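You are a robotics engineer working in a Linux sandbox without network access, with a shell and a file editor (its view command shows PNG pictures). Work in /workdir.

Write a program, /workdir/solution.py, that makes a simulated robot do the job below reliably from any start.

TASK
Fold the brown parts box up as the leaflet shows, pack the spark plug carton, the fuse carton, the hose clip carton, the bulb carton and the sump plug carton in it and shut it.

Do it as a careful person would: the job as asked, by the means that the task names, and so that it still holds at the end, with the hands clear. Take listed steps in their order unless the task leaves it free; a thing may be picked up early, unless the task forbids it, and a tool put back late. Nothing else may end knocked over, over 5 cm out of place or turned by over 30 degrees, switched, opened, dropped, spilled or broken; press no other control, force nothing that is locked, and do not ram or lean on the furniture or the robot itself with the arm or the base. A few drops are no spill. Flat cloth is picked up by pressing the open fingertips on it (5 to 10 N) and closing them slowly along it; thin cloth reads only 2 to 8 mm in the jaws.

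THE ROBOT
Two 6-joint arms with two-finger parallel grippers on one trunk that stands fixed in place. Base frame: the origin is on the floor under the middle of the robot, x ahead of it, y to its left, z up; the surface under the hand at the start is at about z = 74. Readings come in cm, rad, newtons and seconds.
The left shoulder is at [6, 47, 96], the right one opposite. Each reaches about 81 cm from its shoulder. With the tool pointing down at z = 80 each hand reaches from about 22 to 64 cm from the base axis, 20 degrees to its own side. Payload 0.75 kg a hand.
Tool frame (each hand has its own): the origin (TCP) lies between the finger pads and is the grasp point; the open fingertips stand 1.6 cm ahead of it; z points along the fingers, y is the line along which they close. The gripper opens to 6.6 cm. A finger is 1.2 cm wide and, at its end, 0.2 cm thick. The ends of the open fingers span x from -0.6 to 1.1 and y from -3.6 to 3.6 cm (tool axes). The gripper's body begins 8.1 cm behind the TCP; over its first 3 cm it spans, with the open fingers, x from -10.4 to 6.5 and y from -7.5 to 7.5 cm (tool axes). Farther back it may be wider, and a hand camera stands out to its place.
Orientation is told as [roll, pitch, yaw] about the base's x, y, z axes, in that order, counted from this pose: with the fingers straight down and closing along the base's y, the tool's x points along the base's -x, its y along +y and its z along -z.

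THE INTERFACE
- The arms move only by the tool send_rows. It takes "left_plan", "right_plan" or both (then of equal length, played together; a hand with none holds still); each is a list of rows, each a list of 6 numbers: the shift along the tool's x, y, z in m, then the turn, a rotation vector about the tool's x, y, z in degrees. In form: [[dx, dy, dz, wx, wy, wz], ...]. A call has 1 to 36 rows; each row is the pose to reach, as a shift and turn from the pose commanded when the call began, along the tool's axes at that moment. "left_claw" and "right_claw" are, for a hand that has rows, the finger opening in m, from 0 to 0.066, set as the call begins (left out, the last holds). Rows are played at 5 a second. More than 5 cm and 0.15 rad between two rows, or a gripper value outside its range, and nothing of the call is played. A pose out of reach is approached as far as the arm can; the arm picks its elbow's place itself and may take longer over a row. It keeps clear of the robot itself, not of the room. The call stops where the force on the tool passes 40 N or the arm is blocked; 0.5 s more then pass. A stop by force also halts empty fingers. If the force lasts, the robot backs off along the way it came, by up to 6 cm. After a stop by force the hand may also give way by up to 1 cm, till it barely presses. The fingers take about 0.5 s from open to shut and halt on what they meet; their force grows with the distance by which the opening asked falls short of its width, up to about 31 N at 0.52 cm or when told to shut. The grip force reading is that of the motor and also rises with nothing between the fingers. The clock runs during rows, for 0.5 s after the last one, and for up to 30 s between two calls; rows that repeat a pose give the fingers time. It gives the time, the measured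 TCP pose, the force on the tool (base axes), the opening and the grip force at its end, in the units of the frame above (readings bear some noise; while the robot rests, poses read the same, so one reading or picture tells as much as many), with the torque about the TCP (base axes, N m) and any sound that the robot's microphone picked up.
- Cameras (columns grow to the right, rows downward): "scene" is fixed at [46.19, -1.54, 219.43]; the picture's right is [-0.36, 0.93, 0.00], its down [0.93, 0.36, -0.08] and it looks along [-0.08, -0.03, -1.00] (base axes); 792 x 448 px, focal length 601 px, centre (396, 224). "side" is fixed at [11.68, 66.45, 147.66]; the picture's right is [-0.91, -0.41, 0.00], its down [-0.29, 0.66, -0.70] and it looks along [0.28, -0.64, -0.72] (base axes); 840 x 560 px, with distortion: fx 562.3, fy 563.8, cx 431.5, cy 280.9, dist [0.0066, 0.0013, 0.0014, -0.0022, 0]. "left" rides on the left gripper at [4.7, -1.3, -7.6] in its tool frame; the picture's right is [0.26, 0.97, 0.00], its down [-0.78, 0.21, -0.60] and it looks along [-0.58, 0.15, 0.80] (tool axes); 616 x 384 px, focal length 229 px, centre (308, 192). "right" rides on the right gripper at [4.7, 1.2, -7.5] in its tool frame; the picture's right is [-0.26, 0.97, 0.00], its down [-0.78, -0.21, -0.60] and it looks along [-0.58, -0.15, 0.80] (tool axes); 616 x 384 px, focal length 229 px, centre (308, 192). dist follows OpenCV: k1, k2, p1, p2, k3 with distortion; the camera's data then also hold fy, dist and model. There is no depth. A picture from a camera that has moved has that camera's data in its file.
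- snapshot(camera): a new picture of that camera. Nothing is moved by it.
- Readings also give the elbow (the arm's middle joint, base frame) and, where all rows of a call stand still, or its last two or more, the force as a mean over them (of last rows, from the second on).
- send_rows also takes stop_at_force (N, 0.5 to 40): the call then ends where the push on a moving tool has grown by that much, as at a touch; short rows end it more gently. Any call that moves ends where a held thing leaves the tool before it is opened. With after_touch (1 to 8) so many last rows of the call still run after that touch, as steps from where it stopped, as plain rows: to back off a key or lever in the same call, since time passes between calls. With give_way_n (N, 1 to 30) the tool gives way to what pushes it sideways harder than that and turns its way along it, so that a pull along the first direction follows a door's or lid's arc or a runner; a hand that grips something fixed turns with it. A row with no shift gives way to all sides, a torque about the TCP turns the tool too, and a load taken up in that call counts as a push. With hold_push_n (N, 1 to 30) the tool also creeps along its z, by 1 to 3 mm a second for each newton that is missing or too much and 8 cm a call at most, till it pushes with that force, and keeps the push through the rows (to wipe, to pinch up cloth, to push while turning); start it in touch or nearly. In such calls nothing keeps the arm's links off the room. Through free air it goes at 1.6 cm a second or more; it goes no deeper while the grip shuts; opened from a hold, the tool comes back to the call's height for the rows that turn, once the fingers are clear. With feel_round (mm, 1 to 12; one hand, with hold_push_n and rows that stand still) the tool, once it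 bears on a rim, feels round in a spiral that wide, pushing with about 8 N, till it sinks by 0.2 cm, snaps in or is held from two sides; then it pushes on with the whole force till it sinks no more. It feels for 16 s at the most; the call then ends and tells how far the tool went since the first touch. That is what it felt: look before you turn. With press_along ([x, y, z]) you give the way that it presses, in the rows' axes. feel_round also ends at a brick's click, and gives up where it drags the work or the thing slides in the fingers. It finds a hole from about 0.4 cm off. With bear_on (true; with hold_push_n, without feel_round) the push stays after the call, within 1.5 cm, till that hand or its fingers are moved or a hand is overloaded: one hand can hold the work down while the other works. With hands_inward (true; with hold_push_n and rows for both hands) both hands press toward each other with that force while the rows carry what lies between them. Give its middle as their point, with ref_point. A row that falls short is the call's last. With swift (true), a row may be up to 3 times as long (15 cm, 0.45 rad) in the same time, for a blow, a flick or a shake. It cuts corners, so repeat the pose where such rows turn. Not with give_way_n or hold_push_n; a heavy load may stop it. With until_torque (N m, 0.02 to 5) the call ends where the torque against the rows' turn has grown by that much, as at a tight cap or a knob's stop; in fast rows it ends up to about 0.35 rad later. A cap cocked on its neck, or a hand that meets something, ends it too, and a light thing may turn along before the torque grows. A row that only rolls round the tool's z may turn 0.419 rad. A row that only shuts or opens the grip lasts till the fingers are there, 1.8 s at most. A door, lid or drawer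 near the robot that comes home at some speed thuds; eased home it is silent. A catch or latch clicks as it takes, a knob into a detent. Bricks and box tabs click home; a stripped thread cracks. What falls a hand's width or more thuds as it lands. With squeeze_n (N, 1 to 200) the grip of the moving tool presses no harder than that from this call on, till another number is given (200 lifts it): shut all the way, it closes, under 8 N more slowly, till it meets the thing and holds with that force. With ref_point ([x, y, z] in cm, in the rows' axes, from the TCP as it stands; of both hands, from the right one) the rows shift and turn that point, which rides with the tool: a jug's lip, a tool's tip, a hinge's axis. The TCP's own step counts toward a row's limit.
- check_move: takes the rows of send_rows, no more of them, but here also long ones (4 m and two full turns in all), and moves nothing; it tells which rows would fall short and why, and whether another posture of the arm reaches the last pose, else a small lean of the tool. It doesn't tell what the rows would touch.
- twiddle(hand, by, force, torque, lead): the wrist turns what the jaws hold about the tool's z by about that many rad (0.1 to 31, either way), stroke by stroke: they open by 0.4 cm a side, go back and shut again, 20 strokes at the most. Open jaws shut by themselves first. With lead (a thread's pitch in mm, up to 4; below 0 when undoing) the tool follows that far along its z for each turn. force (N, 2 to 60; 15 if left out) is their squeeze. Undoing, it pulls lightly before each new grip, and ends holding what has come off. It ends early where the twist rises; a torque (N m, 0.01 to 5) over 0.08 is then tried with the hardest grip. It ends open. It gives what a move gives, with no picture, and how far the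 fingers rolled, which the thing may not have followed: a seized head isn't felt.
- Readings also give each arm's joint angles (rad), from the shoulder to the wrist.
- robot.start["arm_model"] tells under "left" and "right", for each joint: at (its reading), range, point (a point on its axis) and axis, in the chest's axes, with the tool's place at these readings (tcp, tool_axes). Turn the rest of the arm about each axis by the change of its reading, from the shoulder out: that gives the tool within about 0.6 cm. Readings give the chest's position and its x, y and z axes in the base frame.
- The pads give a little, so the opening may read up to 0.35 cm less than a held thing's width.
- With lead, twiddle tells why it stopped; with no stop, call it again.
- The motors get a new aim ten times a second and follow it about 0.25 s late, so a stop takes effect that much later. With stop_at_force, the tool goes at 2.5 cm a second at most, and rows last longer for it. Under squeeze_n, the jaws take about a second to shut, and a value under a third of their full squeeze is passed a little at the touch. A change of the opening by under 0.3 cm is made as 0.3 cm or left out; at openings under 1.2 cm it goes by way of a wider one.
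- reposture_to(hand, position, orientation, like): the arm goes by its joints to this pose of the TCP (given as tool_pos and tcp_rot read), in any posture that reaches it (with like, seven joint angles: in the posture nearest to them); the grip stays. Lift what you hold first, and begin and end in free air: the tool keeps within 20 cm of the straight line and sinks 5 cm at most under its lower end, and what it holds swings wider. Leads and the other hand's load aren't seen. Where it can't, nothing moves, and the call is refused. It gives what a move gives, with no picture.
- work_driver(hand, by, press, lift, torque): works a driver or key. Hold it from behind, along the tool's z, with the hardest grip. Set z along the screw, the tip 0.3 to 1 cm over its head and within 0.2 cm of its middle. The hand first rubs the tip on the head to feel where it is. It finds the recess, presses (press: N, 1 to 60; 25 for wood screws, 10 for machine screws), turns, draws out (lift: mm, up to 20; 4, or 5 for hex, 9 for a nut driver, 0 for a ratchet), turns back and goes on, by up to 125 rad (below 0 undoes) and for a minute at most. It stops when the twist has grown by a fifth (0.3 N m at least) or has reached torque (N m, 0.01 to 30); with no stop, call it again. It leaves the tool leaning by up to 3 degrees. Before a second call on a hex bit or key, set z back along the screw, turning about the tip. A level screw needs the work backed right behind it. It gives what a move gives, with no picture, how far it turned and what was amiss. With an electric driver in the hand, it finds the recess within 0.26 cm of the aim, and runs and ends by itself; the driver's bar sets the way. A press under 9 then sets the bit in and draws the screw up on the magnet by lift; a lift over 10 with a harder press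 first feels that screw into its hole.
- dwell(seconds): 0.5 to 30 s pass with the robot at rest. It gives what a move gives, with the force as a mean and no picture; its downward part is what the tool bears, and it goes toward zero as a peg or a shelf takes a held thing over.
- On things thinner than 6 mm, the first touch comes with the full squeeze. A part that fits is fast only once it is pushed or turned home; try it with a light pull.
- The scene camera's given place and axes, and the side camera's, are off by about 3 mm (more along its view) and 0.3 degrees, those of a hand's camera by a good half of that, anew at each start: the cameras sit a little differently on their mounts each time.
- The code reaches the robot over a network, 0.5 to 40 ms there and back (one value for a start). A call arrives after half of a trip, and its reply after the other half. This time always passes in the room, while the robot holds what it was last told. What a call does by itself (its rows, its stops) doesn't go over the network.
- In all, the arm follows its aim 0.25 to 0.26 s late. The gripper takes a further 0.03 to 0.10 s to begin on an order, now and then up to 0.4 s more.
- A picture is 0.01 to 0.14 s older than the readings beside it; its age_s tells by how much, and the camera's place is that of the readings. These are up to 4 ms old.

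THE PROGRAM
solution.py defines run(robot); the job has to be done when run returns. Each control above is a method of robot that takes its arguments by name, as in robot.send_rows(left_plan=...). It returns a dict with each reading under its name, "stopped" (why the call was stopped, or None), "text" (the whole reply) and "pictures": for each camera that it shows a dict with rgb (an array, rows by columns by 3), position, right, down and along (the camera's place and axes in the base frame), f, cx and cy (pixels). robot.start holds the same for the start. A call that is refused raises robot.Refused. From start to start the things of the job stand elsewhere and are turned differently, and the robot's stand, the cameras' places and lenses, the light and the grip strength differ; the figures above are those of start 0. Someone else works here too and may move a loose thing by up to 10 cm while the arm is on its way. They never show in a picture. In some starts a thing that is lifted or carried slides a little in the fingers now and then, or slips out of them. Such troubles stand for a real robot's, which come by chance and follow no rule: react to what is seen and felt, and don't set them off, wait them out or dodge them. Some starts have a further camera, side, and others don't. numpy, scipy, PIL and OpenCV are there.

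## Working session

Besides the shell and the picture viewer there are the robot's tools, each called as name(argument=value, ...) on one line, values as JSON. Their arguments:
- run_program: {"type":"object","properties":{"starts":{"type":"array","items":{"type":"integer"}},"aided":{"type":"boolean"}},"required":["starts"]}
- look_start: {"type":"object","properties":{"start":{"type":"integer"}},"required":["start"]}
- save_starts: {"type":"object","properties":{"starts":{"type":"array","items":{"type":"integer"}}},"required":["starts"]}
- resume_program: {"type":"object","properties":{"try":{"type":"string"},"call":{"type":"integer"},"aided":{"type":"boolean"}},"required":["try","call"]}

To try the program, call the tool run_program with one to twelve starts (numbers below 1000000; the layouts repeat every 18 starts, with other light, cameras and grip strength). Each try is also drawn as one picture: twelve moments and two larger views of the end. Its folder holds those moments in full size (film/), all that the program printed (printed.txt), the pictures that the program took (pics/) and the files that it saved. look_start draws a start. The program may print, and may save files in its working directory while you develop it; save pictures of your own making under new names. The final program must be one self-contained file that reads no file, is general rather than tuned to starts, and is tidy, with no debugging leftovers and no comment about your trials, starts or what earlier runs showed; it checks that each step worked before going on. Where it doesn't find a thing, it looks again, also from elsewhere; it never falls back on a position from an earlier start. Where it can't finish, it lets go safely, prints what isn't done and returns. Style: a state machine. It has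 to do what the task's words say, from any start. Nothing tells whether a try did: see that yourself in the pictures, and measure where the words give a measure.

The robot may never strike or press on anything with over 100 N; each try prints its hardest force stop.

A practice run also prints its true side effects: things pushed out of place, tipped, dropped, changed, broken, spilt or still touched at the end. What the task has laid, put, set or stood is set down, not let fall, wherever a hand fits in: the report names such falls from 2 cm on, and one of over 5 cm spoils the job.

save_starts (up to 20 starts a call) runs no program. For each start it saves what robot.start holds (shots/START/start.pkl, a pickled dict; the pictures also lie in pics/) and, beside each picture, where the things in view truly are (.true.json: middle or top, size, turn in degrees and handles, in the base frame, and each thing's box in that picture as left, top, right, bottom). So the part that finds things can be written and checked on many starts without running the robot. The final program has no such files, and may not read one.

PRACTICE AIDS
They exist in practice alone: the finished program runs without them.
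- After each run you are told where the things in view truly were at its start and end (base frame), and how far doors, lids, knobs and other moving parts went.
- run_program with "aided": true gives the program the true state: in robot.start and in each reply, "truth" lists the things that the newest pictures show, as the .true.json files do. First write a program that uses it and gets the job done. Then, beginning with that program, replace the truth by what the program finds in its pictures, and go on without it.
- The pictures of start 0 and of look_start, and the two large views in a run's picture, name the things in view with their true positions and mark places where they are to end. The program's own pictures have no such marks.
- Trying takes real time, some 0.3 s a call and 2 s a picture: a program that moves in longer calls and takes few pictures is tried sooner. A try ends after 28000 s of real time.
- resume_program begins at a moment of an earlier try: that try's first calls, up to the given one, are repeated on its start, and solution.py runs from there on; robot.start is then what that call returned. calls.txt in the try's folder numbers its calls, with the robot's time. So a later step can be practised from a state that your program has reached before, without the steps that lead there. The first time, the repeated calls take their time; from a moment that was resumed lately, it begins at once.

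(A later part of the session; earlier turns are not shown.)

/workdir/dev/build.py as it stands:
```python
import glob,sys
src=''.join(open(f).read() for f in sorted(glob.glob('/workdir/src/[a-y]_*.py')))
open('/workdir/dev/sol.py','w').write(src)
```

```bash
cd /workdir/dev; python build.py; wc -l sol.py ../src/*.py; cat ../src/f_folding.py
```

```text
  1846 sol.py
    87 ../src/a_geometry.py
   454 ../src/b_vision.py
   277 ../src/c_motion.py
   279 ../src/d_workplace.py
   212 ../src/e_cartons.py
   358 ../src/f_folding.py
   179 ../src/g_job.py
  3692 total
# ---------------------------------------------------------------- folding

# A flat panel as a fingertip meets it: a point on its hinge, the way out to its edge and how far
# that is, the tool's x, the opening and the tool's lean, and the push that makes the edge stick.
Edge = namedtuple('Edge', 'root out length x gap tilt push')
FRONT_CHAIN = ('front', 'top', 'inner')
FINGER_UNDER = 0.55  # height at which a fingertip slides under a lifted edge


def bearing(degrees):
    """Direction across the box, from the lid's way up and over toward the front."""
    return vec(0, cos(degrees), sin(degrees))


class Folding(CartonHandling):
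    """The folds. Card springs back, so each one is bent well past square and held for a while."""

    SET_TIME = 9

    def edge_tip(self, edge, radius, height, tilt=None, aside=0):
        """The pose with the outer fingertip at a distance from the hinge and at a height."""
        fingers = -unit(Z + edge.out * math.tan(math.radians(tilt or edge.tilt)) + Y * math.tan(math.radians(aside)))
        return self.tool(edge.root + edge.out * radius + Z * height + Y * aside / 11, fingers, edge.x, edge.out, edge.gap)

    def pry(self, arm, edge, lift, push, curl=0.0):
        """Start a flat panel by friction: push a fingertip against its cut edge and rise with it.

        Gives the edge with its root at the height at which the fingertip met the table.
        """
        holder, length, out = self.other(arm), edge.length, edge.out
        self.reach(arm, self.edge_tip(edge, length + 0.9, 1.2), 7, edge.gap)
        self.go(arm, [self.edge_tip(edge, length + 0.7, -0.25)], -2 * Z, step=0.5, rest=2)
        edge = edge._replace(root=edge.root + Z * (arm.pose.p[2] - arm.goal.p[2] - 0.25))
        self.go(arm, [self.edge_tip(edge, length + 0.1, -0.1)], -3 * out - 2 * Z, step=0.3, rest=1)

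        def press(poses, angle, force, upward, **how):
            force = -(out * cos(angle) + Z * sin(angle)) * force + (Z * cos(angle) - out * sin(angle)) * upward
            self.play(self.plan(arm, poses, force, **how),
                      self.plan(holder, [holder.goal], -force * [0.6, 0.6, 0] - 27 * Z))

        def on_arc(angle, loose=0.0):
            radius = length * cos(curl * angle / 2)
            return self.edge_tip(edge, radius * cos(angle) + loose, radius * sin(angle))

        press([self.edge_tip(edge, length, -0.1)], 0, push, -2, rest=2)
        for start, end, step in ((0, 10, 0.16), (10, 22, 0.16), (22, lift, 0.4)):
            press([on_arc((start + end) / 2), on_arc(end)], 0.8 * end, push * (1 - start / 90), 2,
                  step=step, rest=3 * (end == lift))
        press([on_arc(lift, 0.3)], 0, 0, 0, rest=1)
        self.go(arm, [self.edge_tip(edge, length + 1, length * sin(lift))], step=1.5)
        return edge

    def start_panel(self, arm, edge, hinges, lift, gap_needed, curl=0.0):
        """Pry until the panel's edge stays clear of the table by a gap, harder each time."""
        def is_up():
            R, t = (each[list(PANELS).index(hinges[-1])] for each in self.box.frames())
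            return (R @ (edge.root + edge.out * edge.length) + t)[2] > TABLE + gap_needed

        felt, extras = edge, [0, 2, 3.5]
        while not is_up():
            if not extras:
                raise Trouble(f'the {hinges[-1]} does not come up')
            felt = self.pry(arm, edge, lift, edge.push + extras.pop(0), curl)
            self.look({hinge: (0, 45) for hinge in hinges}, arm)
        return felt

    # ---- sides and ears

    def ear_grip(self, side, angle, back=0.0):
        """The grip on a front ear's root that stays the same while its side is raised to an angle."""
        fingers = lean(38, -Y)
        bend = math.degrees(math.atan(cos(angle) * cos(38) / sin(38)))
        up, inward = vec(side * cos(angle), 0, sin(angle)), vec(-side * sin(angle), 0, cos(angle))
        along, face = -Y * cos(bend) + inward * sin(bend), inward * cos(bend) + Y * sin(bend)
        point = vec(side * 10.17, -7.09, CARD / 2) + 3.7 * up + 1.6 * along - fingers * back
        return self.tool(point, fingers, np.cross(fingers, face), depth=1.2)

    def raise_side(self, side):
        """Lift the front ear, take hold of it and carry the side up by it."""
        arm, ear = self.front, sided('front ear', side)
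        edge = Edge(vec(side * 12.6, -7.09, 0), -Y, 5.99, X, 4.6, 12, 6)
        ground = self.start_panel(arm, edge, [ear], 46, 0.9).root[2]

        def under(y, height):
            return self.tool((side * 13.87, y, ground + height), lean(38, -Y), X, -Y, 4.6)

        self.go(arm, [under(-15, 3), under(-14.2, FINGER_UNDER)], claw=4.6, step=1.5, rest=1, learn=True)
        self.go(arm, [under(-12, FINGER_UNDER - 0.1), under(-10.9, FINGER_UNDER)], step=0.5)
        self.go(arm, [self.ear_grip(side, 0, 1.3)], claw=1.6, step=0.4, rest=1)
        self.go(arm, [self.ear_grip(side, 0)], step=0.4, rest=1)
        self.pinch(arm, ear)
        for start, end, force in ((0, 15, 3), (15, 35, 4.5), (35, 60, 4.5), (60, 85, 3), (85, 108, 1)):
            way = unit(self.box.axes.T @ (self.ear_grip(side, end + 1).p - self.ear_grip(side, end - 1).p))
            self.go(arm, [self.ear_grip(side, angle) for angle in np.linspace(start, end, 5)[1:]], force * way, step=0.5)
        self.dwell(4)
        self.relax(arm)
        self.go(arm, [self.ear_grip(side, 90)], claw=OPEN, rest=1)
        self.box.angle[sided('back ear', side)] = -27  # it has trailed on the table

    def crease_side(self, side, top):
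        """With the open fingers astride a raised side, press it over to an angle with the outer one."""
        arm, x = self.front, self.box.axes.T @ self.ear_grip(side, 90).R[:, 0]

        def outside(angle):
            point = (side * (10.17 + 3.9 * cos(angle) + 0.15 * sin(angle)), -2.5, 0.3 + 3.9 * sin(angle) - 0.15 * cos(angle))
            return self.tool(point, lean(38, -Y), x, side * X)

        self.go(arm, [self.tool((side * 13.8, -2.5, 3.4), lean(38, -Y), x, side * X)], claw=OPEN)
        for start, end, force in ((75, 90, 2), (90, 125, 3), (125, top, 10)):
            self.go(arm, [outside(angle) for angle in np.linspace(start, end, 4)[1:]],
                    force * vec(-side * sin(end), 0, cos(end)), step=0.5, rest=1)
        self.dwell(self.SET_TIME)
        self.go(arm, [outside(top - 10)], NO_PUSH)
        self.go(arm, [outside(angle) for angle in np.arange(top - 20, 65, -10)])
        self.rise(arm, 8)
        self.look({sided('side', side): (0, 120), sided('front ear', side): (-35, 55)}, arm)

    def turn_front_ear(self, side, top):
        """Grip an upright ear from above and swing it in about its hinge."""
        arm, ear = self.front, sided('front ear', side)
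        wall = self.box.angle[sided('side', side)]

        def grip(angle):
            along = vec(-side * sin(angle), -cos(angle), 0)
            return self.tool(vec(side * (10.17 + 4 * cos(wall)), -7.09, 3.2) + 4.7 * along, -Z, -side * along)

        first = max(self.box.angle[ear], -14)
        self.reach(arm, grip(first), 6, 6.2 if first < 50 else 3, 0.2)
        self.pinch(arm, ear)
        self.go(arm, [grip(angle) for angle in (*np.arange(first + 10, top, 10), top)], step=0.8, turn=0.11, rest=1)
        self.dwell(self.SET_TIME)
        self.go(arm, [grip(angle) for angle in (*np.arange(top - 10, 90, -10), 88)], step=0.8, turn=0.11, rest=1)
        self.go(arm, [arm.goal], claw=2, rest=2)
        self.rise(arm, 7)
        self.look({ear: (0, 130)}, arm)

    def sweep_back_ear(self, side, top):
        """Push a back ear round with the closed fingers."""
        arm = self.rear

        def behind(angle, clear=0.0):
            along, inward = vec(-side * sin(angle), cos(angle), 0), vec(-side * cos(angle), -sin(angle), 0)
            point = vec(side * 10.17, 7.09, 2.1) + 4.6 * along - inward * (0.7 + clear)
            return self.tool(point, lean(35, Y - 0.4 * side * X))

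        first = self.box.angle[sided('back ear', side)] - 25
        self.reach(arm, behind(first - 5, 1.3), 7, 0, 0.4)
        self.go(arm, [behind(angle) for angle in (*np.arange(first, top, 15), top)],
                vec(-side * cos(top), -sin(top), 0), rest=1)
        self.dwell(self.SET_TIME)
        self.go(arm, [behind(angle) for angle in np.arange(top - 10, 55, -15)], NO_PUSH)
        self.rise(arm, 8)
        self.look({sided('back ear', side): (0, 130)}, arm)

    # ---- the rolled front wall

    @staticmethod
    def on_inner_wall(folds, along, off=0.0, x=5.6):
        """A point on the inner wall, given the angles of front wall, wall top and inner wall."""
        front, top, inner = 180 - np.cumsum(folds)
        return (vec(x, -7.42, CARD / 2) + 5.3 * bearing(front) + 0.68 * bearing(top)
                + along * bearing(inner) + off * bearing(inner + 90))

    def inner_grip(self, folds, back=0.0):
        return self.tool(self.on_inner_wall(folds, 2.9 + back), lean(90 - sum(folds), -Y), depth=1.2)

    def inner_grips(self, start, end, count=3):
        return [self.inner_grip(folds) for folds in np.linspace(start, end, count + 1)[1:]]

    def raise_front(self):
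        """Lift the inner wall's edge, take hold of it, stand the front wall up and crease the inner wall."""
        arm = self.front
        edge = Edge(vec(0, -7.42, 0), -Y, 11.15, X, 4.6, 12, 6)
        ground = self.start_panel(arm, edge, ['front', 'inner'], 36, 0.9, curl=0.85).root[2]

        def under(point):
            return self.tool(point, lean(45, -Y), X, -Y, 4.6)

        self.swing(arm, under((5.6, -20.5, 4)), claw=4.6)
        self.go(arm, [under((5.6, -19.5, ground + FINGER_UNDER))], rest=1, learn=True)
        self.go(arm, [under((5.6, -17.6, ground + FINGER_UNDER - 0.1)), under(self.on_inner_wall((14, 5, 5), 3.7, 0.3))],
                1.5 * Y, step=0.5)
        taken, upright, bent, over, rest = (32, 7, 6), (87, 6, 5), (55, 8, 35), (27, 10, 83), (42, 6, 47)
        self.go(arm, [self.inner_grip(taken, 1.2)], claw=1.6, step=0.5, rest=1)
        self.go(arm, [self.inner_grip(taken)], NO_PUSH, step=0.4, rest=1)
        self.pinch(arm, 'inner wall')
        self.go(arm, self.inner_grips(taken, upright, 5), 2 * Y, step=0.7)
        self.dwell(4)
        self.go(arm, self.inner_grips(upright, bent) + self.inner_grips(bent, over), -2 * Z, step=0.4)
        self.dwell(5)
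        self.go(arm, self.inner_grips(over, rest), NO_PUSH)
        self.go(arm, [self.inner_grip(rest, 1), self.inner_grip(rest, 5)], claw=4)
        self.box.angle.update(zip(FRONT_CHAIN, rest))

    def astride_front(self, folds, shift=0.0):
        """Pose and opening with one finger on the inner wall and the other low on the front wall."""
        upright = folds if folds[0] >= 86 else (86, 14, 56)
        foot = vec(5.6, -7.42, CARD / 2) + 2.7 * bearing(180 - upright[0]) + 0.15 * bearing(270 - upright[0])
        span = self.on_inner_wall(upright, 3, 0.15) - foot
        tilt, gap = np.clip(math.degrees(math.atan2(span[2], span[1])), 0, 60), np.linalg.norm(span)
        return self.tool(self.on_inner_wall(folds, 3, 0.15) + shift, lean(tilt, -Y), X, Y, gap), gap

    def roll_front(self):
        """Close the fingers astride the front wall, so that the inner wall curls down over the ears."""
        arm, rest = self.front, (42, 6, 47)
        approach = [self.astride_front(rest, shift)[0] for shift in (vec(0, -7, 6), vec(0, -6, 1), -3 * Y)]
        self.go(arm, approach, claw=self.astride_front(rest)[1], step=2, rest=1)
        self.go(arm, [self.astride_front(folds)[0] for folds in (rest, (58, 8, 49), (72, 11, 52), (86, 14, 56))],
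                vec(0, 1.5, -2), step=0.7)
        for folds in ((88, 15, 70), (88, 16, 85), (88, 18, 100), (88, 22, 115), (88, 35, 120)):
            pose, gap = self.astride_front(folds)
            self.go(arm, [pose], -3 * Z * (folds[2] < 110), claw=gap, step=0.5, turn=0.06, rest=1)
            if arm.force[2] > 22:
                raise Trouble('the inner wall jams')

    def clamp_front(self):
        """Squeeze the rolled wall shut; the fingertips follow its foot down, and the tabs ride over the floor."""
        arm = self.front

        def astride(y, z, inward=0.3):
            return self.tool((5.4, y, z), lean(22, X + inward * Y))

        self.box.angle.update(zip(FRONT_CHAIN, (52, 35, 82)))  # as it springs back if it is let go
        self.go(arm, [astride(-6.7, 2.8, 0)], -2 * Z, claw=2.6, rest=1)
        self.go(arm, [astride(-6.35, 2.3)], -3 * Z, claw=3.3, step=0.4, rest=1)
        self.go(arm, [astride(-6.5, 1.7)], claw=2.2, step=0.3, rest=1)
        for _ in range(4):
            self.go(arm, [astride(-6.9, 1.0)], -2 * Z, claw=0, step=0.3, rest=7)
            if 0.5 < arm.gap < 1.15:
                return self.go(arm, [astride(-7.05, 1.0, 0)], -6 * Z, rest=1)
            self.go(arm, [astride(-6.6, 0.5 + 0.6 * arm.gap)], NO_PUSH, claw=min(arm.gap + 0.6, OPEN), rest=2)
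        raise Trouble('the front wall does not close up')

    def latch_front(self):
        """Let the rear hand keep the tabs over their slots, while the front hand presses them home."""
        front, rear = self.front, self.rear

        def at_tab(y, z):
            return self.tool((-5.9, y, z), lean(44, Y + 0.2 * X))

        self.relax(rear)
        self.go(rear, [self.tool((0, 2.5, 1.5), lean(30, Y)), at_tab(0, 1.5), at_tab(-5, 1.0)], step=1.5, rest=1, learn=True)
        self.go(rear, [at_tab(-6.6, 0.8)], -2 * Y, step=0.3, rest=2)
        self.go(rear, [at_tab(-6.6, 0.45)], vec(0, -5, -2), step=0.3, rest=2)
        self.go(rear, [rear.goal], vec(0, -5, -11), rest=2)
        self.go(front, [front.goal], NO_PUSH, claw=2.2, rest=2)
        self.draw_back(front, 8)
        self.go(front, [self.on_wall_top(-7.5, 8), self.on_wall_top(-6, 7)], claw=0, step=2, rest=1, learn=True)
        self.press_wall_top(13)
        self.go(rear, [at_tab(-6.6, 1.6)], -6 * Y, step=0.3, rest=2)
        self.press_wall_top(32)
        self.dwell(2)
        self.go(rear, [at_tab(-5, 1.8)], NO_PUSH, step=0.3)
        self.draw_back(rear, 6)
        self.rise(rear, 8)
        self.dwell(3)
        self.let_go(front, 5)

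    def on_wall_top(self, y, z, x=4.5):
        return self.tool((x, y, z), lean(52, -Y))

    def press_wall_top(self, force, x=4.5):
        """Bear on the front wall's top with the fingers' flank, harder step by step, until the arm feels a force."""
        arm = self.front
        if not arm.push.any():
            self.go(arm, [self.on_wall_top(-6, 5.5, x)], -5 * Z, step=0.3, rest=1)
        for _ in range(4):
            missing = force - np.linalg.norm(arm.force)
            if missing < 1.5:
                return
            self.go(arm, [self.on_wall_top(-6, 5.35, x)], (arm.push[2] - 0.75 * missing) * Z, rest=3)

    # ---- wings, flap and lid

    def crease_lid_panel(self, hinge, edge, top, aside, last_tilt):
        """Slide the outer fingertip under a pried wing or flap and carry it over to an angle."""
        arm, length = self.rear, edge.length

        def outside(angle):
            radius = length - 1.1
            return self.edge_tip(edge, radius * cos(angle) + 0.15 * sin(angle), radius * sin(angle) + 0.15 * (1 - cos(angle)),
                                 np.interp(angle, (90, 160), (edge.tilt, last_tilt)), np.interp(angle, (60, 110), (0, aside)))

        self.go(arm, [self.edge_tip(edge, length + 0.9, 1.2)], claw=edge.gap, step=1.5, learn=True)
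        self.go(arm, [self.edge_tip(edge, length + 0.5, 0.25)], step=0.5, rest=1)
        self.go(arm, [self.edge_tip(edge, length - 0.3, 0.2), outside(24), outside(40), outside(60)], -3 * edge.out, step=0.5)
        for start, end in ((60, top - 45), (top - 45, top)):
            self.go(arm, [outside(angle) for angle in np.linspace(start, end, 4)[1:]],
                    4 * (Z * cos(end) - edge.out * sin(end)), step=0.65, rest=int(end == top))
        self.dwell(self.SET_TIME)
        self.go(arm, [outside(angle) for angle in np.arange(top - 15, 0.6 * top - 25, -15)], NO_PUSH, step=0.9)
        self.rise(arm, 6)
        self.look({hinge: (0, 125)}, arm)

    def behind_lid(self, back, lid=0.0, along=10.5, off=0.0):
        """The pose with the closed fingertips on the lid's outer face, at these two folds."""
        point = (vec(0, 7.42, CARD / 2) + 5.27 * bearing(back) + along * bearing(back + lid)
                 + (0.15 + off) * bearing(back + lid - 90))
        return self.tool(point, lean(np.interp(back + lid, (10, 40, 120, 180), (35, 45, 45, 25)), Y))

    def lift_lid(self):
        """Lift the lid by its flap, so that it stays far enough up for a finger to get under."""
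        arm, flap = self.rear, self.box.angle['flap']

        def grip(back, out=0.0):
            direction = bearing(max(flap, 100) + 0.6 * back if back else flap + 8)
            return self.tool(vec(0, 7.42, CARD / 2) + 19.07 * bearing(back) + (2.4 + out) * direction, -direction, depth=1.2)

        self.reach(arm, grip(0, 1), 5, 4, 0.3)
        self.go(arm, [grip(0)])
        self.pinch(arm, 'flap')
        self.go(arm, [grip(back) for back in (9, 18, 27, 37)], Z, step=1.2, rest=1)
        self.dwell(4)
        self.go(arm, [grip(24), grip(11)], NO_PUSH, step=1.5)
        self.go(arm, [grip(11), grip(11, 5)], claw=4, step=1.5)

    def raise_back(self):
        """Get the closed fingers under the lifted lid and stand the back wall up."""
        arm, behind = self.rear, self.behind_lid
        self.swing(arm, behind(22, 0, 22), claw=0)
        self.go(arm, [behind(4, 0, 16.5)], step=2.5, learn=True)
        self.go(arm, [behind(1, 0, 15.5)], rest=1)
        self.go(arm, [behind(1.3, 0, 13.4), behind(10, 0, 11.5), *map(behind, (20, 35, 50, 65, 80, 90)), behind(90, 14)],
                -Y, step=1.2, rest=1)
        self.dwell(self.SET_TIME)
        self.go(arm, [*map(behind, (85, 70, 55, 40)), behind(25, 0, 17)], NO_PUSH, step=2)
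        self.rise(arm, 10)

    def on_flap(self, lid, flap, along=3.0):
        point = vec(0, 7.42, 5.42) + 13.8 * bearing(90 + lid) + along * bearing(90 + lid + flap) + 0.3 * bearing(lid + flap)
        return self.tool(point, lean(58, -Y))

    def close_lid(self):
        """Sweep the lid over; the front hand steadies the box, then bends the flap in past the wall."""
        front, rear, behind = self.front, self.rear, self.behind_lid
        self.reach(front, self.on_wall_top(-6, 7, 0), 4, 0, 0.4)
        self.press_wall_top(16, 0)
        self.reach(rear, behind(self.box.angle['back'] - 26, 0, 17), 8, 0, 0.5)
        self.go(rear, [behind(back) for back in (25, 40, 55, 70, 80, 88) if back > self.box.angle['back'] - 25], -Y, step=1.5)
        self.go(rear, [behind(90, lid) for lid in (10, 20, 30, 40, 50)], -2 * Z)
        self.box.angle.update(back=90, lid=50)
        self.relax(front)
        self.draw_back(front, 3)
        self.go(front, [self.on_flap(50, 50)], step=2)
        self.go(front, [self.on_flap(50, 84), self.on_flap(50, 106)], Y, step=0.6)
        self.play(self.plan(rear, [behind(90, lid) for lid in (58, 66, 74)], -2.5 * Z, step=0.5, rest=1),
                  self.plan(front, [self.on_flap(58, 108), self.on_flap(66, 108, 2.7), self.on_flap(74, 108, 2.3)], step=0.5))
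        self.go(rear, [behind(90, 80)], step=0.4, rest=1)
        self.relax(front)
        self.draw_back(front, 3.5)
        self.go(rear, [behind(90, 90)], step=0.4, rest=1)
        self.go(rear, [rear.goal], vec(0, -1, -7), rest=3)
        self.dwell(self.SET_TIME)
        self.relax(rear)
        self.go(rear, [behind(90, 90, off=12)], rest=2)
        self.box.angle.update(back=90, lid=90, flap=90)
```

```bash
cd /workdir; cat src/g_job.py; cat dev/devjob.py
```

```text
# ---------------------------------------------------------------- the job

class State(Enum):
    SURVEY = 'find the blank and calibrate the arms'
    SIDES = 'fold the sides up'
    FRONT_EARS = 'turn the front ears in'
    FRONT_WALL = 'roll the front wall over the ears'
    BACK_EARS = 'turn the back ears in'
    LID_PANELS = "fold the lid's wings and flap"
    BACK_WALL = 'raise the back wall'
    PACK = 'pack the cartons'
    SHUT = 'shut the lid'
    DONE = 'take the hands away'


# The hinges that a step works on, with the range in which a failure may leave each.
UNSURE = {State.SIDES: {'side': (0, 111), 'front ear': (-33, 54)},
          State.FRONT_EARS: {'front ear': (-33, 120)},
          State.FRONT_WALL: {'front': (0, 93)},
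          State.BACK_EARS: {'back ear': (-45, 120)},
          State.LID_PANELS: {'wing': (0, 120), 'flap': (0, 120)},
          State.BACK_WALL: {'back': (0, 90)},
          State.SHUT: {'back': (0, 93), 'lid': (0, 93)}}


class Job(Folding):
    """The state machine: each state does its step, checks it and names the next state."""

    TRIES = 3

    def run(self, state=State.SURVEY):
        failures = Counter()
        while state is not State.DONE:
            try:
                if failures[state] and state is not State.SURVEY:
                    self.take_stock(state)
                state = getattr(self, state.name.lower())()
            except (Trouble, self.robot.Refused) as trouble:
                print(f'Could not {state.value}: {trouble}')
                failures[state] += 1
                self.come_clear()
                if failures[state] >= self.TRIES:
                    steps = list(State)
                    print('Not done:', '; '.join(step.value for step in steps[steps.index(state):-1]))
                    return
        print('The box is folded, packed and shut.')

    def come_clear(self):
        """Ease off, let go of whatever is held, and take both hands away."""
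        for arm in self.arms:
            try:
                if self.carrying and self.carrying[0] is arm:
                    self.put_back()
                self.play(arm.line([arm.goal], push=NO_PUSH, rest=2))
                self.play(arm.line([arm.goal], claw=min(arm.gap + 2.5, OPEN), rest=2))
                if arm.goal.p[2] < TABLE + 20:
                    self.draw_back(arm, 6)
                    self.rise(arm, 6)
            except (Trouble, self.robot.Refused) as trouble:
                print(f'Could not free the {arm.name} hand: {trouble}')
        for arm in self.arms:
            try:
                self.stow(arm)
            except (Trouble, self.robot.Refused) as trouble:
                print(f'Could not stow the {arm.name} hand: {trouble}')

    def take_stock(self, state):
        """Find everything anew after a failure, with the folds that the failed step may have changed."""
        self.look()
        self.find_cartons()
        self.stand_by(self.front)
        self.look({hinge: span for hinge in HINGES for name, span in UNSURE.get(state, {}).items()
                   if hinge in (name, sided(name, 1), sided(name, -1))})

    def overbend(self, hinge, crease, top, low, aim):
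        """Crease a hinge until it rests at no less than an angle, farther over each time."""
        for _ in range(3):
            if self.box.angle[hinge] >= low:
                return
            crease(top)
            top = min(top + max(0, aim - self.box.angle[hinge]) / 0.6, top + 15, 168)
        if self.box.angle[hinge] < low - 6:
            raise Trouble(f'the {hinge} springs back to {self.box.angle[hinge]:.0f} degrees')

    def survey(self):
        for arm in self.arms:
            self.reposture(arm, vec(20, 66 * arm.side, 104))
        self.scene_pose = None
        self.find_blank()
        self.calibrate_on_blank()
        self.find_cartons()
        return State.SIDES

    def sides(self):
        self.bring_box_to(FOLDING_PLACE)
        self.hold_down(self.rear, 2.5)
        for side in (1, -1):
            self.stand_by(self.front)
            if self.box.angle[sided('side', side)] < 50:
                self.raise_side(side)
            self.overbend(sided('side', side), partial(self.crease_side, side), 150, 84, 92)
        self.let_go(self.rear)
        return State.FRONT_EARS

    def front_ears(self):
        self.bring_box_to(FOLDING_PLACE, 1.8)
        self.hold_down(self.rear, 15)
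        for side in (-1, 1):
            self.overbend(sided('front ear', side), partial(self.turn_front_ear, side), 151, 79, 88)
        self.swing(self.front, self.tool((0, -19, 11), lean(12, -Y)), claw=4.6)
        self.let_go(self.rear)
        return State.FRONT_WALL

    def front_wall(self):
        self.bring_box_to(FOLDING_PLACE, 1.8)
        self.hold_down(self.rear, 2.5)
        if self.box.angle['inner'] < 40:
            self.raise_front()
        self.roll_front()
        self.clamp_front()
        self.latch_front()
        sprung = dict(self.box.angle)
        self.box.angle.update(zip(FRONT_CHAIN, (90, 90, 90)))
        if self.look({'front': (35, 95)})['front'] < 80:
            self.box.angle = sprung
            raise Trouble('the tabs do not hold')
        return State.BACK_EARS

    def back_ears(self):
        self.bring_box_to(FOLDING_PLACE, 2.2)
        self.reach(self.front, self.on_wall_top(-6, 7), 4, 0, 0.4)
        self.press_wall_top(22)
        for side in (1, -1):
            self.overbend(sided('back ear', side), partial(self.sweep_back_ear, side), 156, 86, 95)
        self.stand_by(self.rear)
        self.let_go(self.front, 5)
        return State.LID_PANELS

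    def lid_panels(self):
        self.look()
        self.bring_box_to(FOLDING_PLACE, 1.4)
        self.hold_down(self.front, 16, 38)
        wings = [(sided('wing', side), Edge(vec(side * 9.69, 19.8, 0), side * X, 4.51, -Y, 6.4, 7, 10), 28, 10, 150, 87, 95)
                 for side in (1, -1)]
        flap = ('flap', Edge(vec(0, 26.49, 0), Y, 4.51, X, 6.4, 7, 9), 0, 30, 124, 68, 76)
        for hinge, edge, aside, last_tilt, top, low, aim in wings + [flap]:
            self.stand_by(self.rear, edge.x)
            edge = self.start_panel(self.rear, edge, [hinge], 42, 0.35)
            crease = partial(self.crease_lid_panel, hinge, edge, aside=aside, last_tilt=last_tilt)
            self.overbend(hinge, crease, top, low, aim)
        self.let_go(self.front)
        return State.BACK_WALL

    def back_wall(self):
        self.bring_box_to(PACKING_PLACE)
        self.hold_down(self.front, 0, 22)
        self.lift_lid()
        self.raise_back()
        self.let_go(self.front, 12)
        self.box.angle['back'] = 45
        if self.look({'back': (0, 90)}, self.front)['back'] < 25:
            raise Trouble('the back wall stays down')
        return State.PACK

    def pack(self):
        for carton in self.cartons:
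            if carton not in self.packed:
                self.pack_carton(carton)
        return State.SHUT

    def shut(self):
        self.stow_all(but=self.front)
        self.close_lid()
        self.stow(*self.arms)
        return State.DONE


def run(robot):
    Job(robot).run()
import sys, pickle, time, traceback, glob, functools, os
sys.path.insert(0,'/workdir/dev')
import sol
from sol import *
np.set_printoptions(precision=2,suppress=True,linewidth=200)
def truth_angles(T,mirror):
    m={'front':'front wall','top':'wall top','inner':'inner wall','back':'back wall','lid':'lid','flap':'lid flap'}
    for s in (1,-1):
        w='right' if s*mirror>0 else 'left'
        for p,q in (('side','side'),('front ear','front ear'),('back ear','back ear'),('wing','lid wing')): m[sided(p,s)]=f'{w} {q}'
    return {k:T['brown parts box '+v]['now'] for k,v in m.items() if 'brown parts box '+v in T}
class Proxy:
    def __init__(s,r): s.r=r; s.start=r.start; s.Refused=r.Refused; s.n=0; s.T={}; s.fresh={}; s.clock=0; s.job=None; s.watch=None; s.cams=['scene']; s.clicks=0
    def __getattr__(s,name):
        f=getattr(s.r,name)
        def call(**k):
            s.n+=1; x=f(**k); s.clock=x.get('clock',s.clock)
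            if x.get('truth'):
                t=x['truth']; s.fresh={a['name']:a for a in (t['things'] if isinstance(t,dict) else t)}; s.T.update(s.fresh)
            if x.get('stopped'): print(f'   !! call {s.n} stopped:',x['stopped'],'|',x['text'][:150].replace('\n',' '))
            for h in re.findall(r'heard:.*',x['text']): print(f'   !! call {s.n}',h); s.clicks+=h.count('click')
            if name!='snapshot':
                j=s.job; extra=''
                if s.watch:
                    new={}
                    for cam in s.cams:
                        y=s.r.snapshot(camera=cam); s.n+=1; t=y['truth']; new.update({a['name']:a for a in (t['things'] if isinstance(t,dict) else t)}); s.T.update(new)
                        pickle.dump(dict(n=s.n,tag=j.stack[-1] if j.stack else '',cam=cam,pic=y['pictures'][cam],T=dict(s.T)),open('watch.pkl','ab'))
                    t=truth_angles(new,j.box.mirror); b=s.T['brown parts box']
                    extra=f" || {j.box.local(np.array(b['centre']))[:2]} {math.degrees(wrap(math.radians(b['yaw'])-j.box.yaw)):.0f} "+' '.join(f"{t[h]:.1f}" if h in t else '?' for h in s.watch)
                    if s.watch[:3]==['front','top','inner'] and all(h in t for h in s.watch[:3]):
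                        P=j.on_inner_wall([t[h] for h in s.watch[:3]],5.17); extra+=f' foot {P[1]:.2f} {P[2]:.2f}'
                with open('trace.txt','a') as o:
                    for a in j.arms:
                        if name=='send_rows' and a.name+'_plan' in k:
                            b=j.box; L=(lambda p:b.local(p)) if b else (lambda p:p); A=b.axes if b else np.eye(3)
                            q=np.delete(x[a.name+'_joint angles'],2); P=a.forward(q+a.offset)
                            o.write(f"{s.n} {s.clock:.0f} {'/'.join(j.stack[-2:])} {a.name[0]} rows {len(k[a.name+'_plan'])} goal {L(a.goal.p)} off {(P.p-a.goal.p)@A} F {np.array(x[a.name+'_ft_force'])@A} push {a.push@A} gap {x[a.name+'_finger_gap']}{extra}\n")
            return x
        return call
class Dev(Job):
    stack=[]
    def __init__(s,robot):
        p=Proxy(robot); super().__init__(p); p.job=s; s.pics=[]
    def keep(s,tag):
        d={k:v for k,v in s.__dict__.items() if k not in('robot','pics') and not callable(v)}
        pickle.dump((s.robot.n,tag,d),open('states.pkl','ab'))
    def resume(s,run,n):
        f=open(glob.glob(f'/workdir/runs/{run:03d}_start{startno()}/states.pkl')[0],'rb'); st=None
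        while True:
            try: k,tag,d=pickle.load(f)
            except EOFError: break
            if k==n: st=d
        s.__dict__.update(st); s.robot.n=n
    def logpic(s,p,cam):
        pickle.dump(dict(n=s.robot.n,tag='/'.join(s.stack[-2:]),cam=cam,pic=p.data,pose=tuple(p.pose),slack=p.slack,box=copy.deepcopy(s.box),cartons=copy.deepcopy(s.cartons),T=dict(s.robot.T),fresh=list(s.robot.fresh),arms=copy.deepcopy(s.arms)),open('log.pkl','ab')); return p
    def hand_picture(s,arm): return s.logpic(super().hand_picture(arm),arm.name)
    def scene_picture(s): return s.logpic(super().scene_picture(),'scene')
    def boxerr(s):
        b=s.robot.T.get('brown parts box'); o=f'box {s.box.centre[:2]} {math.degrees(s.box.yaw):.1f}'
        if b: o+=f" err {s.box.centre[:2]-b['centre'][:2]} {math.degrees(wrap(s.box.yaw-math.radians(b['yaw']))):.1f}"
        return o
    def look(s,ranges=None,viewer=None,*a,**k):
        r=super().look(ranges,viewer,*a,**k); t=truth_angles(s.robot.T,s.box.mirror)
        print(f'      look@{s.robot.n}',s.boxerr(),' '.join(f"{h}={r[h]:.0f}({t.get(h,'')})" for h in HINGES if h in (ranges or {}) or abs(t.get(h,r[h])-r[h])>7)); return r
    def carterr(s,c):
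        t=s.robot.T.get(c.name+' carton'); o=f'{c.name} {c.pose.p} {c.size}'
        if t: o+=f" err {c.pose.p-t['centre']} {(math.degrees(math.atan2(c.pose.R[1,0],c.pose.R[0,0]))-t['yaw']+90)%180-90:.0f} tilt {t.get('tilt')}"
        return o
    def spot(s,arm,c,*a,**k):
        r=super().spot(arm,c,*a,**k); print(f'      spot@{s.robot.n} moved {r:.1f}',s.carterr(c)); return r
    def find_cartons(s):
        super().find_cartons()
        for c in s.cartons: print('      ',s.carterr(c))
    def calibrate_on_blank(s):
        super().calibrate_on_blank(); print('      ',s.boxerr())
        for a in s.arms: print('      ',a.name,np.degrees(a.offset),a.mount[:3],np.degrees(a.mount[3:]))
    def pry(s,*a,**k):
        e=super().pry(*a,**k); print('      ground %.2f'%e.root[2]); return e
def traced(name):
    def f(s,*a,**k):
        args=[x if isinstance(x,(int,str)) else round(x,1) if isinstance(x,float) else x.name if hasattr(x,'name') else x if type(x) is tuple else '' for x in a]
        print('  '*len(s.stack)+f'{name}{[x for x in args if x!=""] or ""} @{s.robot.n} t={s.robot.clock:.0f}'); s.keep(name)
        s.stack.append(name)
        try: return getattr(Job,name)(s,*a,**k)
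        finally: s.stack.pop()
    return f
for name in [x.name.lower() for x in State]+'come_clear take_stock drag_box set_aside slide transfer set_down hold_down start_panel raise_side crease_side turn_front_ear sweep_back_ear raise_front roll_front clamp_front latch_front crease_lid_panel lift_lid raise_back close_lid pack_carton'.split():
    if hasattr(Job,name): setattr(Dev,name,traced(name))
def practice(body):
    def run(robot):
        sys.stdout=open('out.txt','w',buffering=1); t0=time.time(); g=Dev(robot)
        try: body(g)
        except SystemError as e: print('ABORT',e)
        except Exception: print(traceback.format_exc()[-1500:])
        g.keep('end'); print('end @%d t=%.0f real %.0f cpu %.0f'%(g.robot.n,g.robot.clock,time.time()-t0,time.process_time()))
    return run
def loadlog(run,name='log.pkl'):
    f=open(glob.glob(f'/workdir/runs/{run}*/{name}')[0],'rb'); L=[]
    while True:
        try: L.append(pickle.load(f))
        except EOFError: return L

def startno(): return int(os.getcwd().rsplit('start',1)[1])
def watched(g,name,hinges,cams=('scene',)):
    f=getattr(g,name)
    def w(*a,**k):
        g.robot.watch=hinges; g.robot.cams=list(cams)
        try: return f(*a,**k)
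        finally: g.robot.watch=None
    setattr(g,name,w)
```

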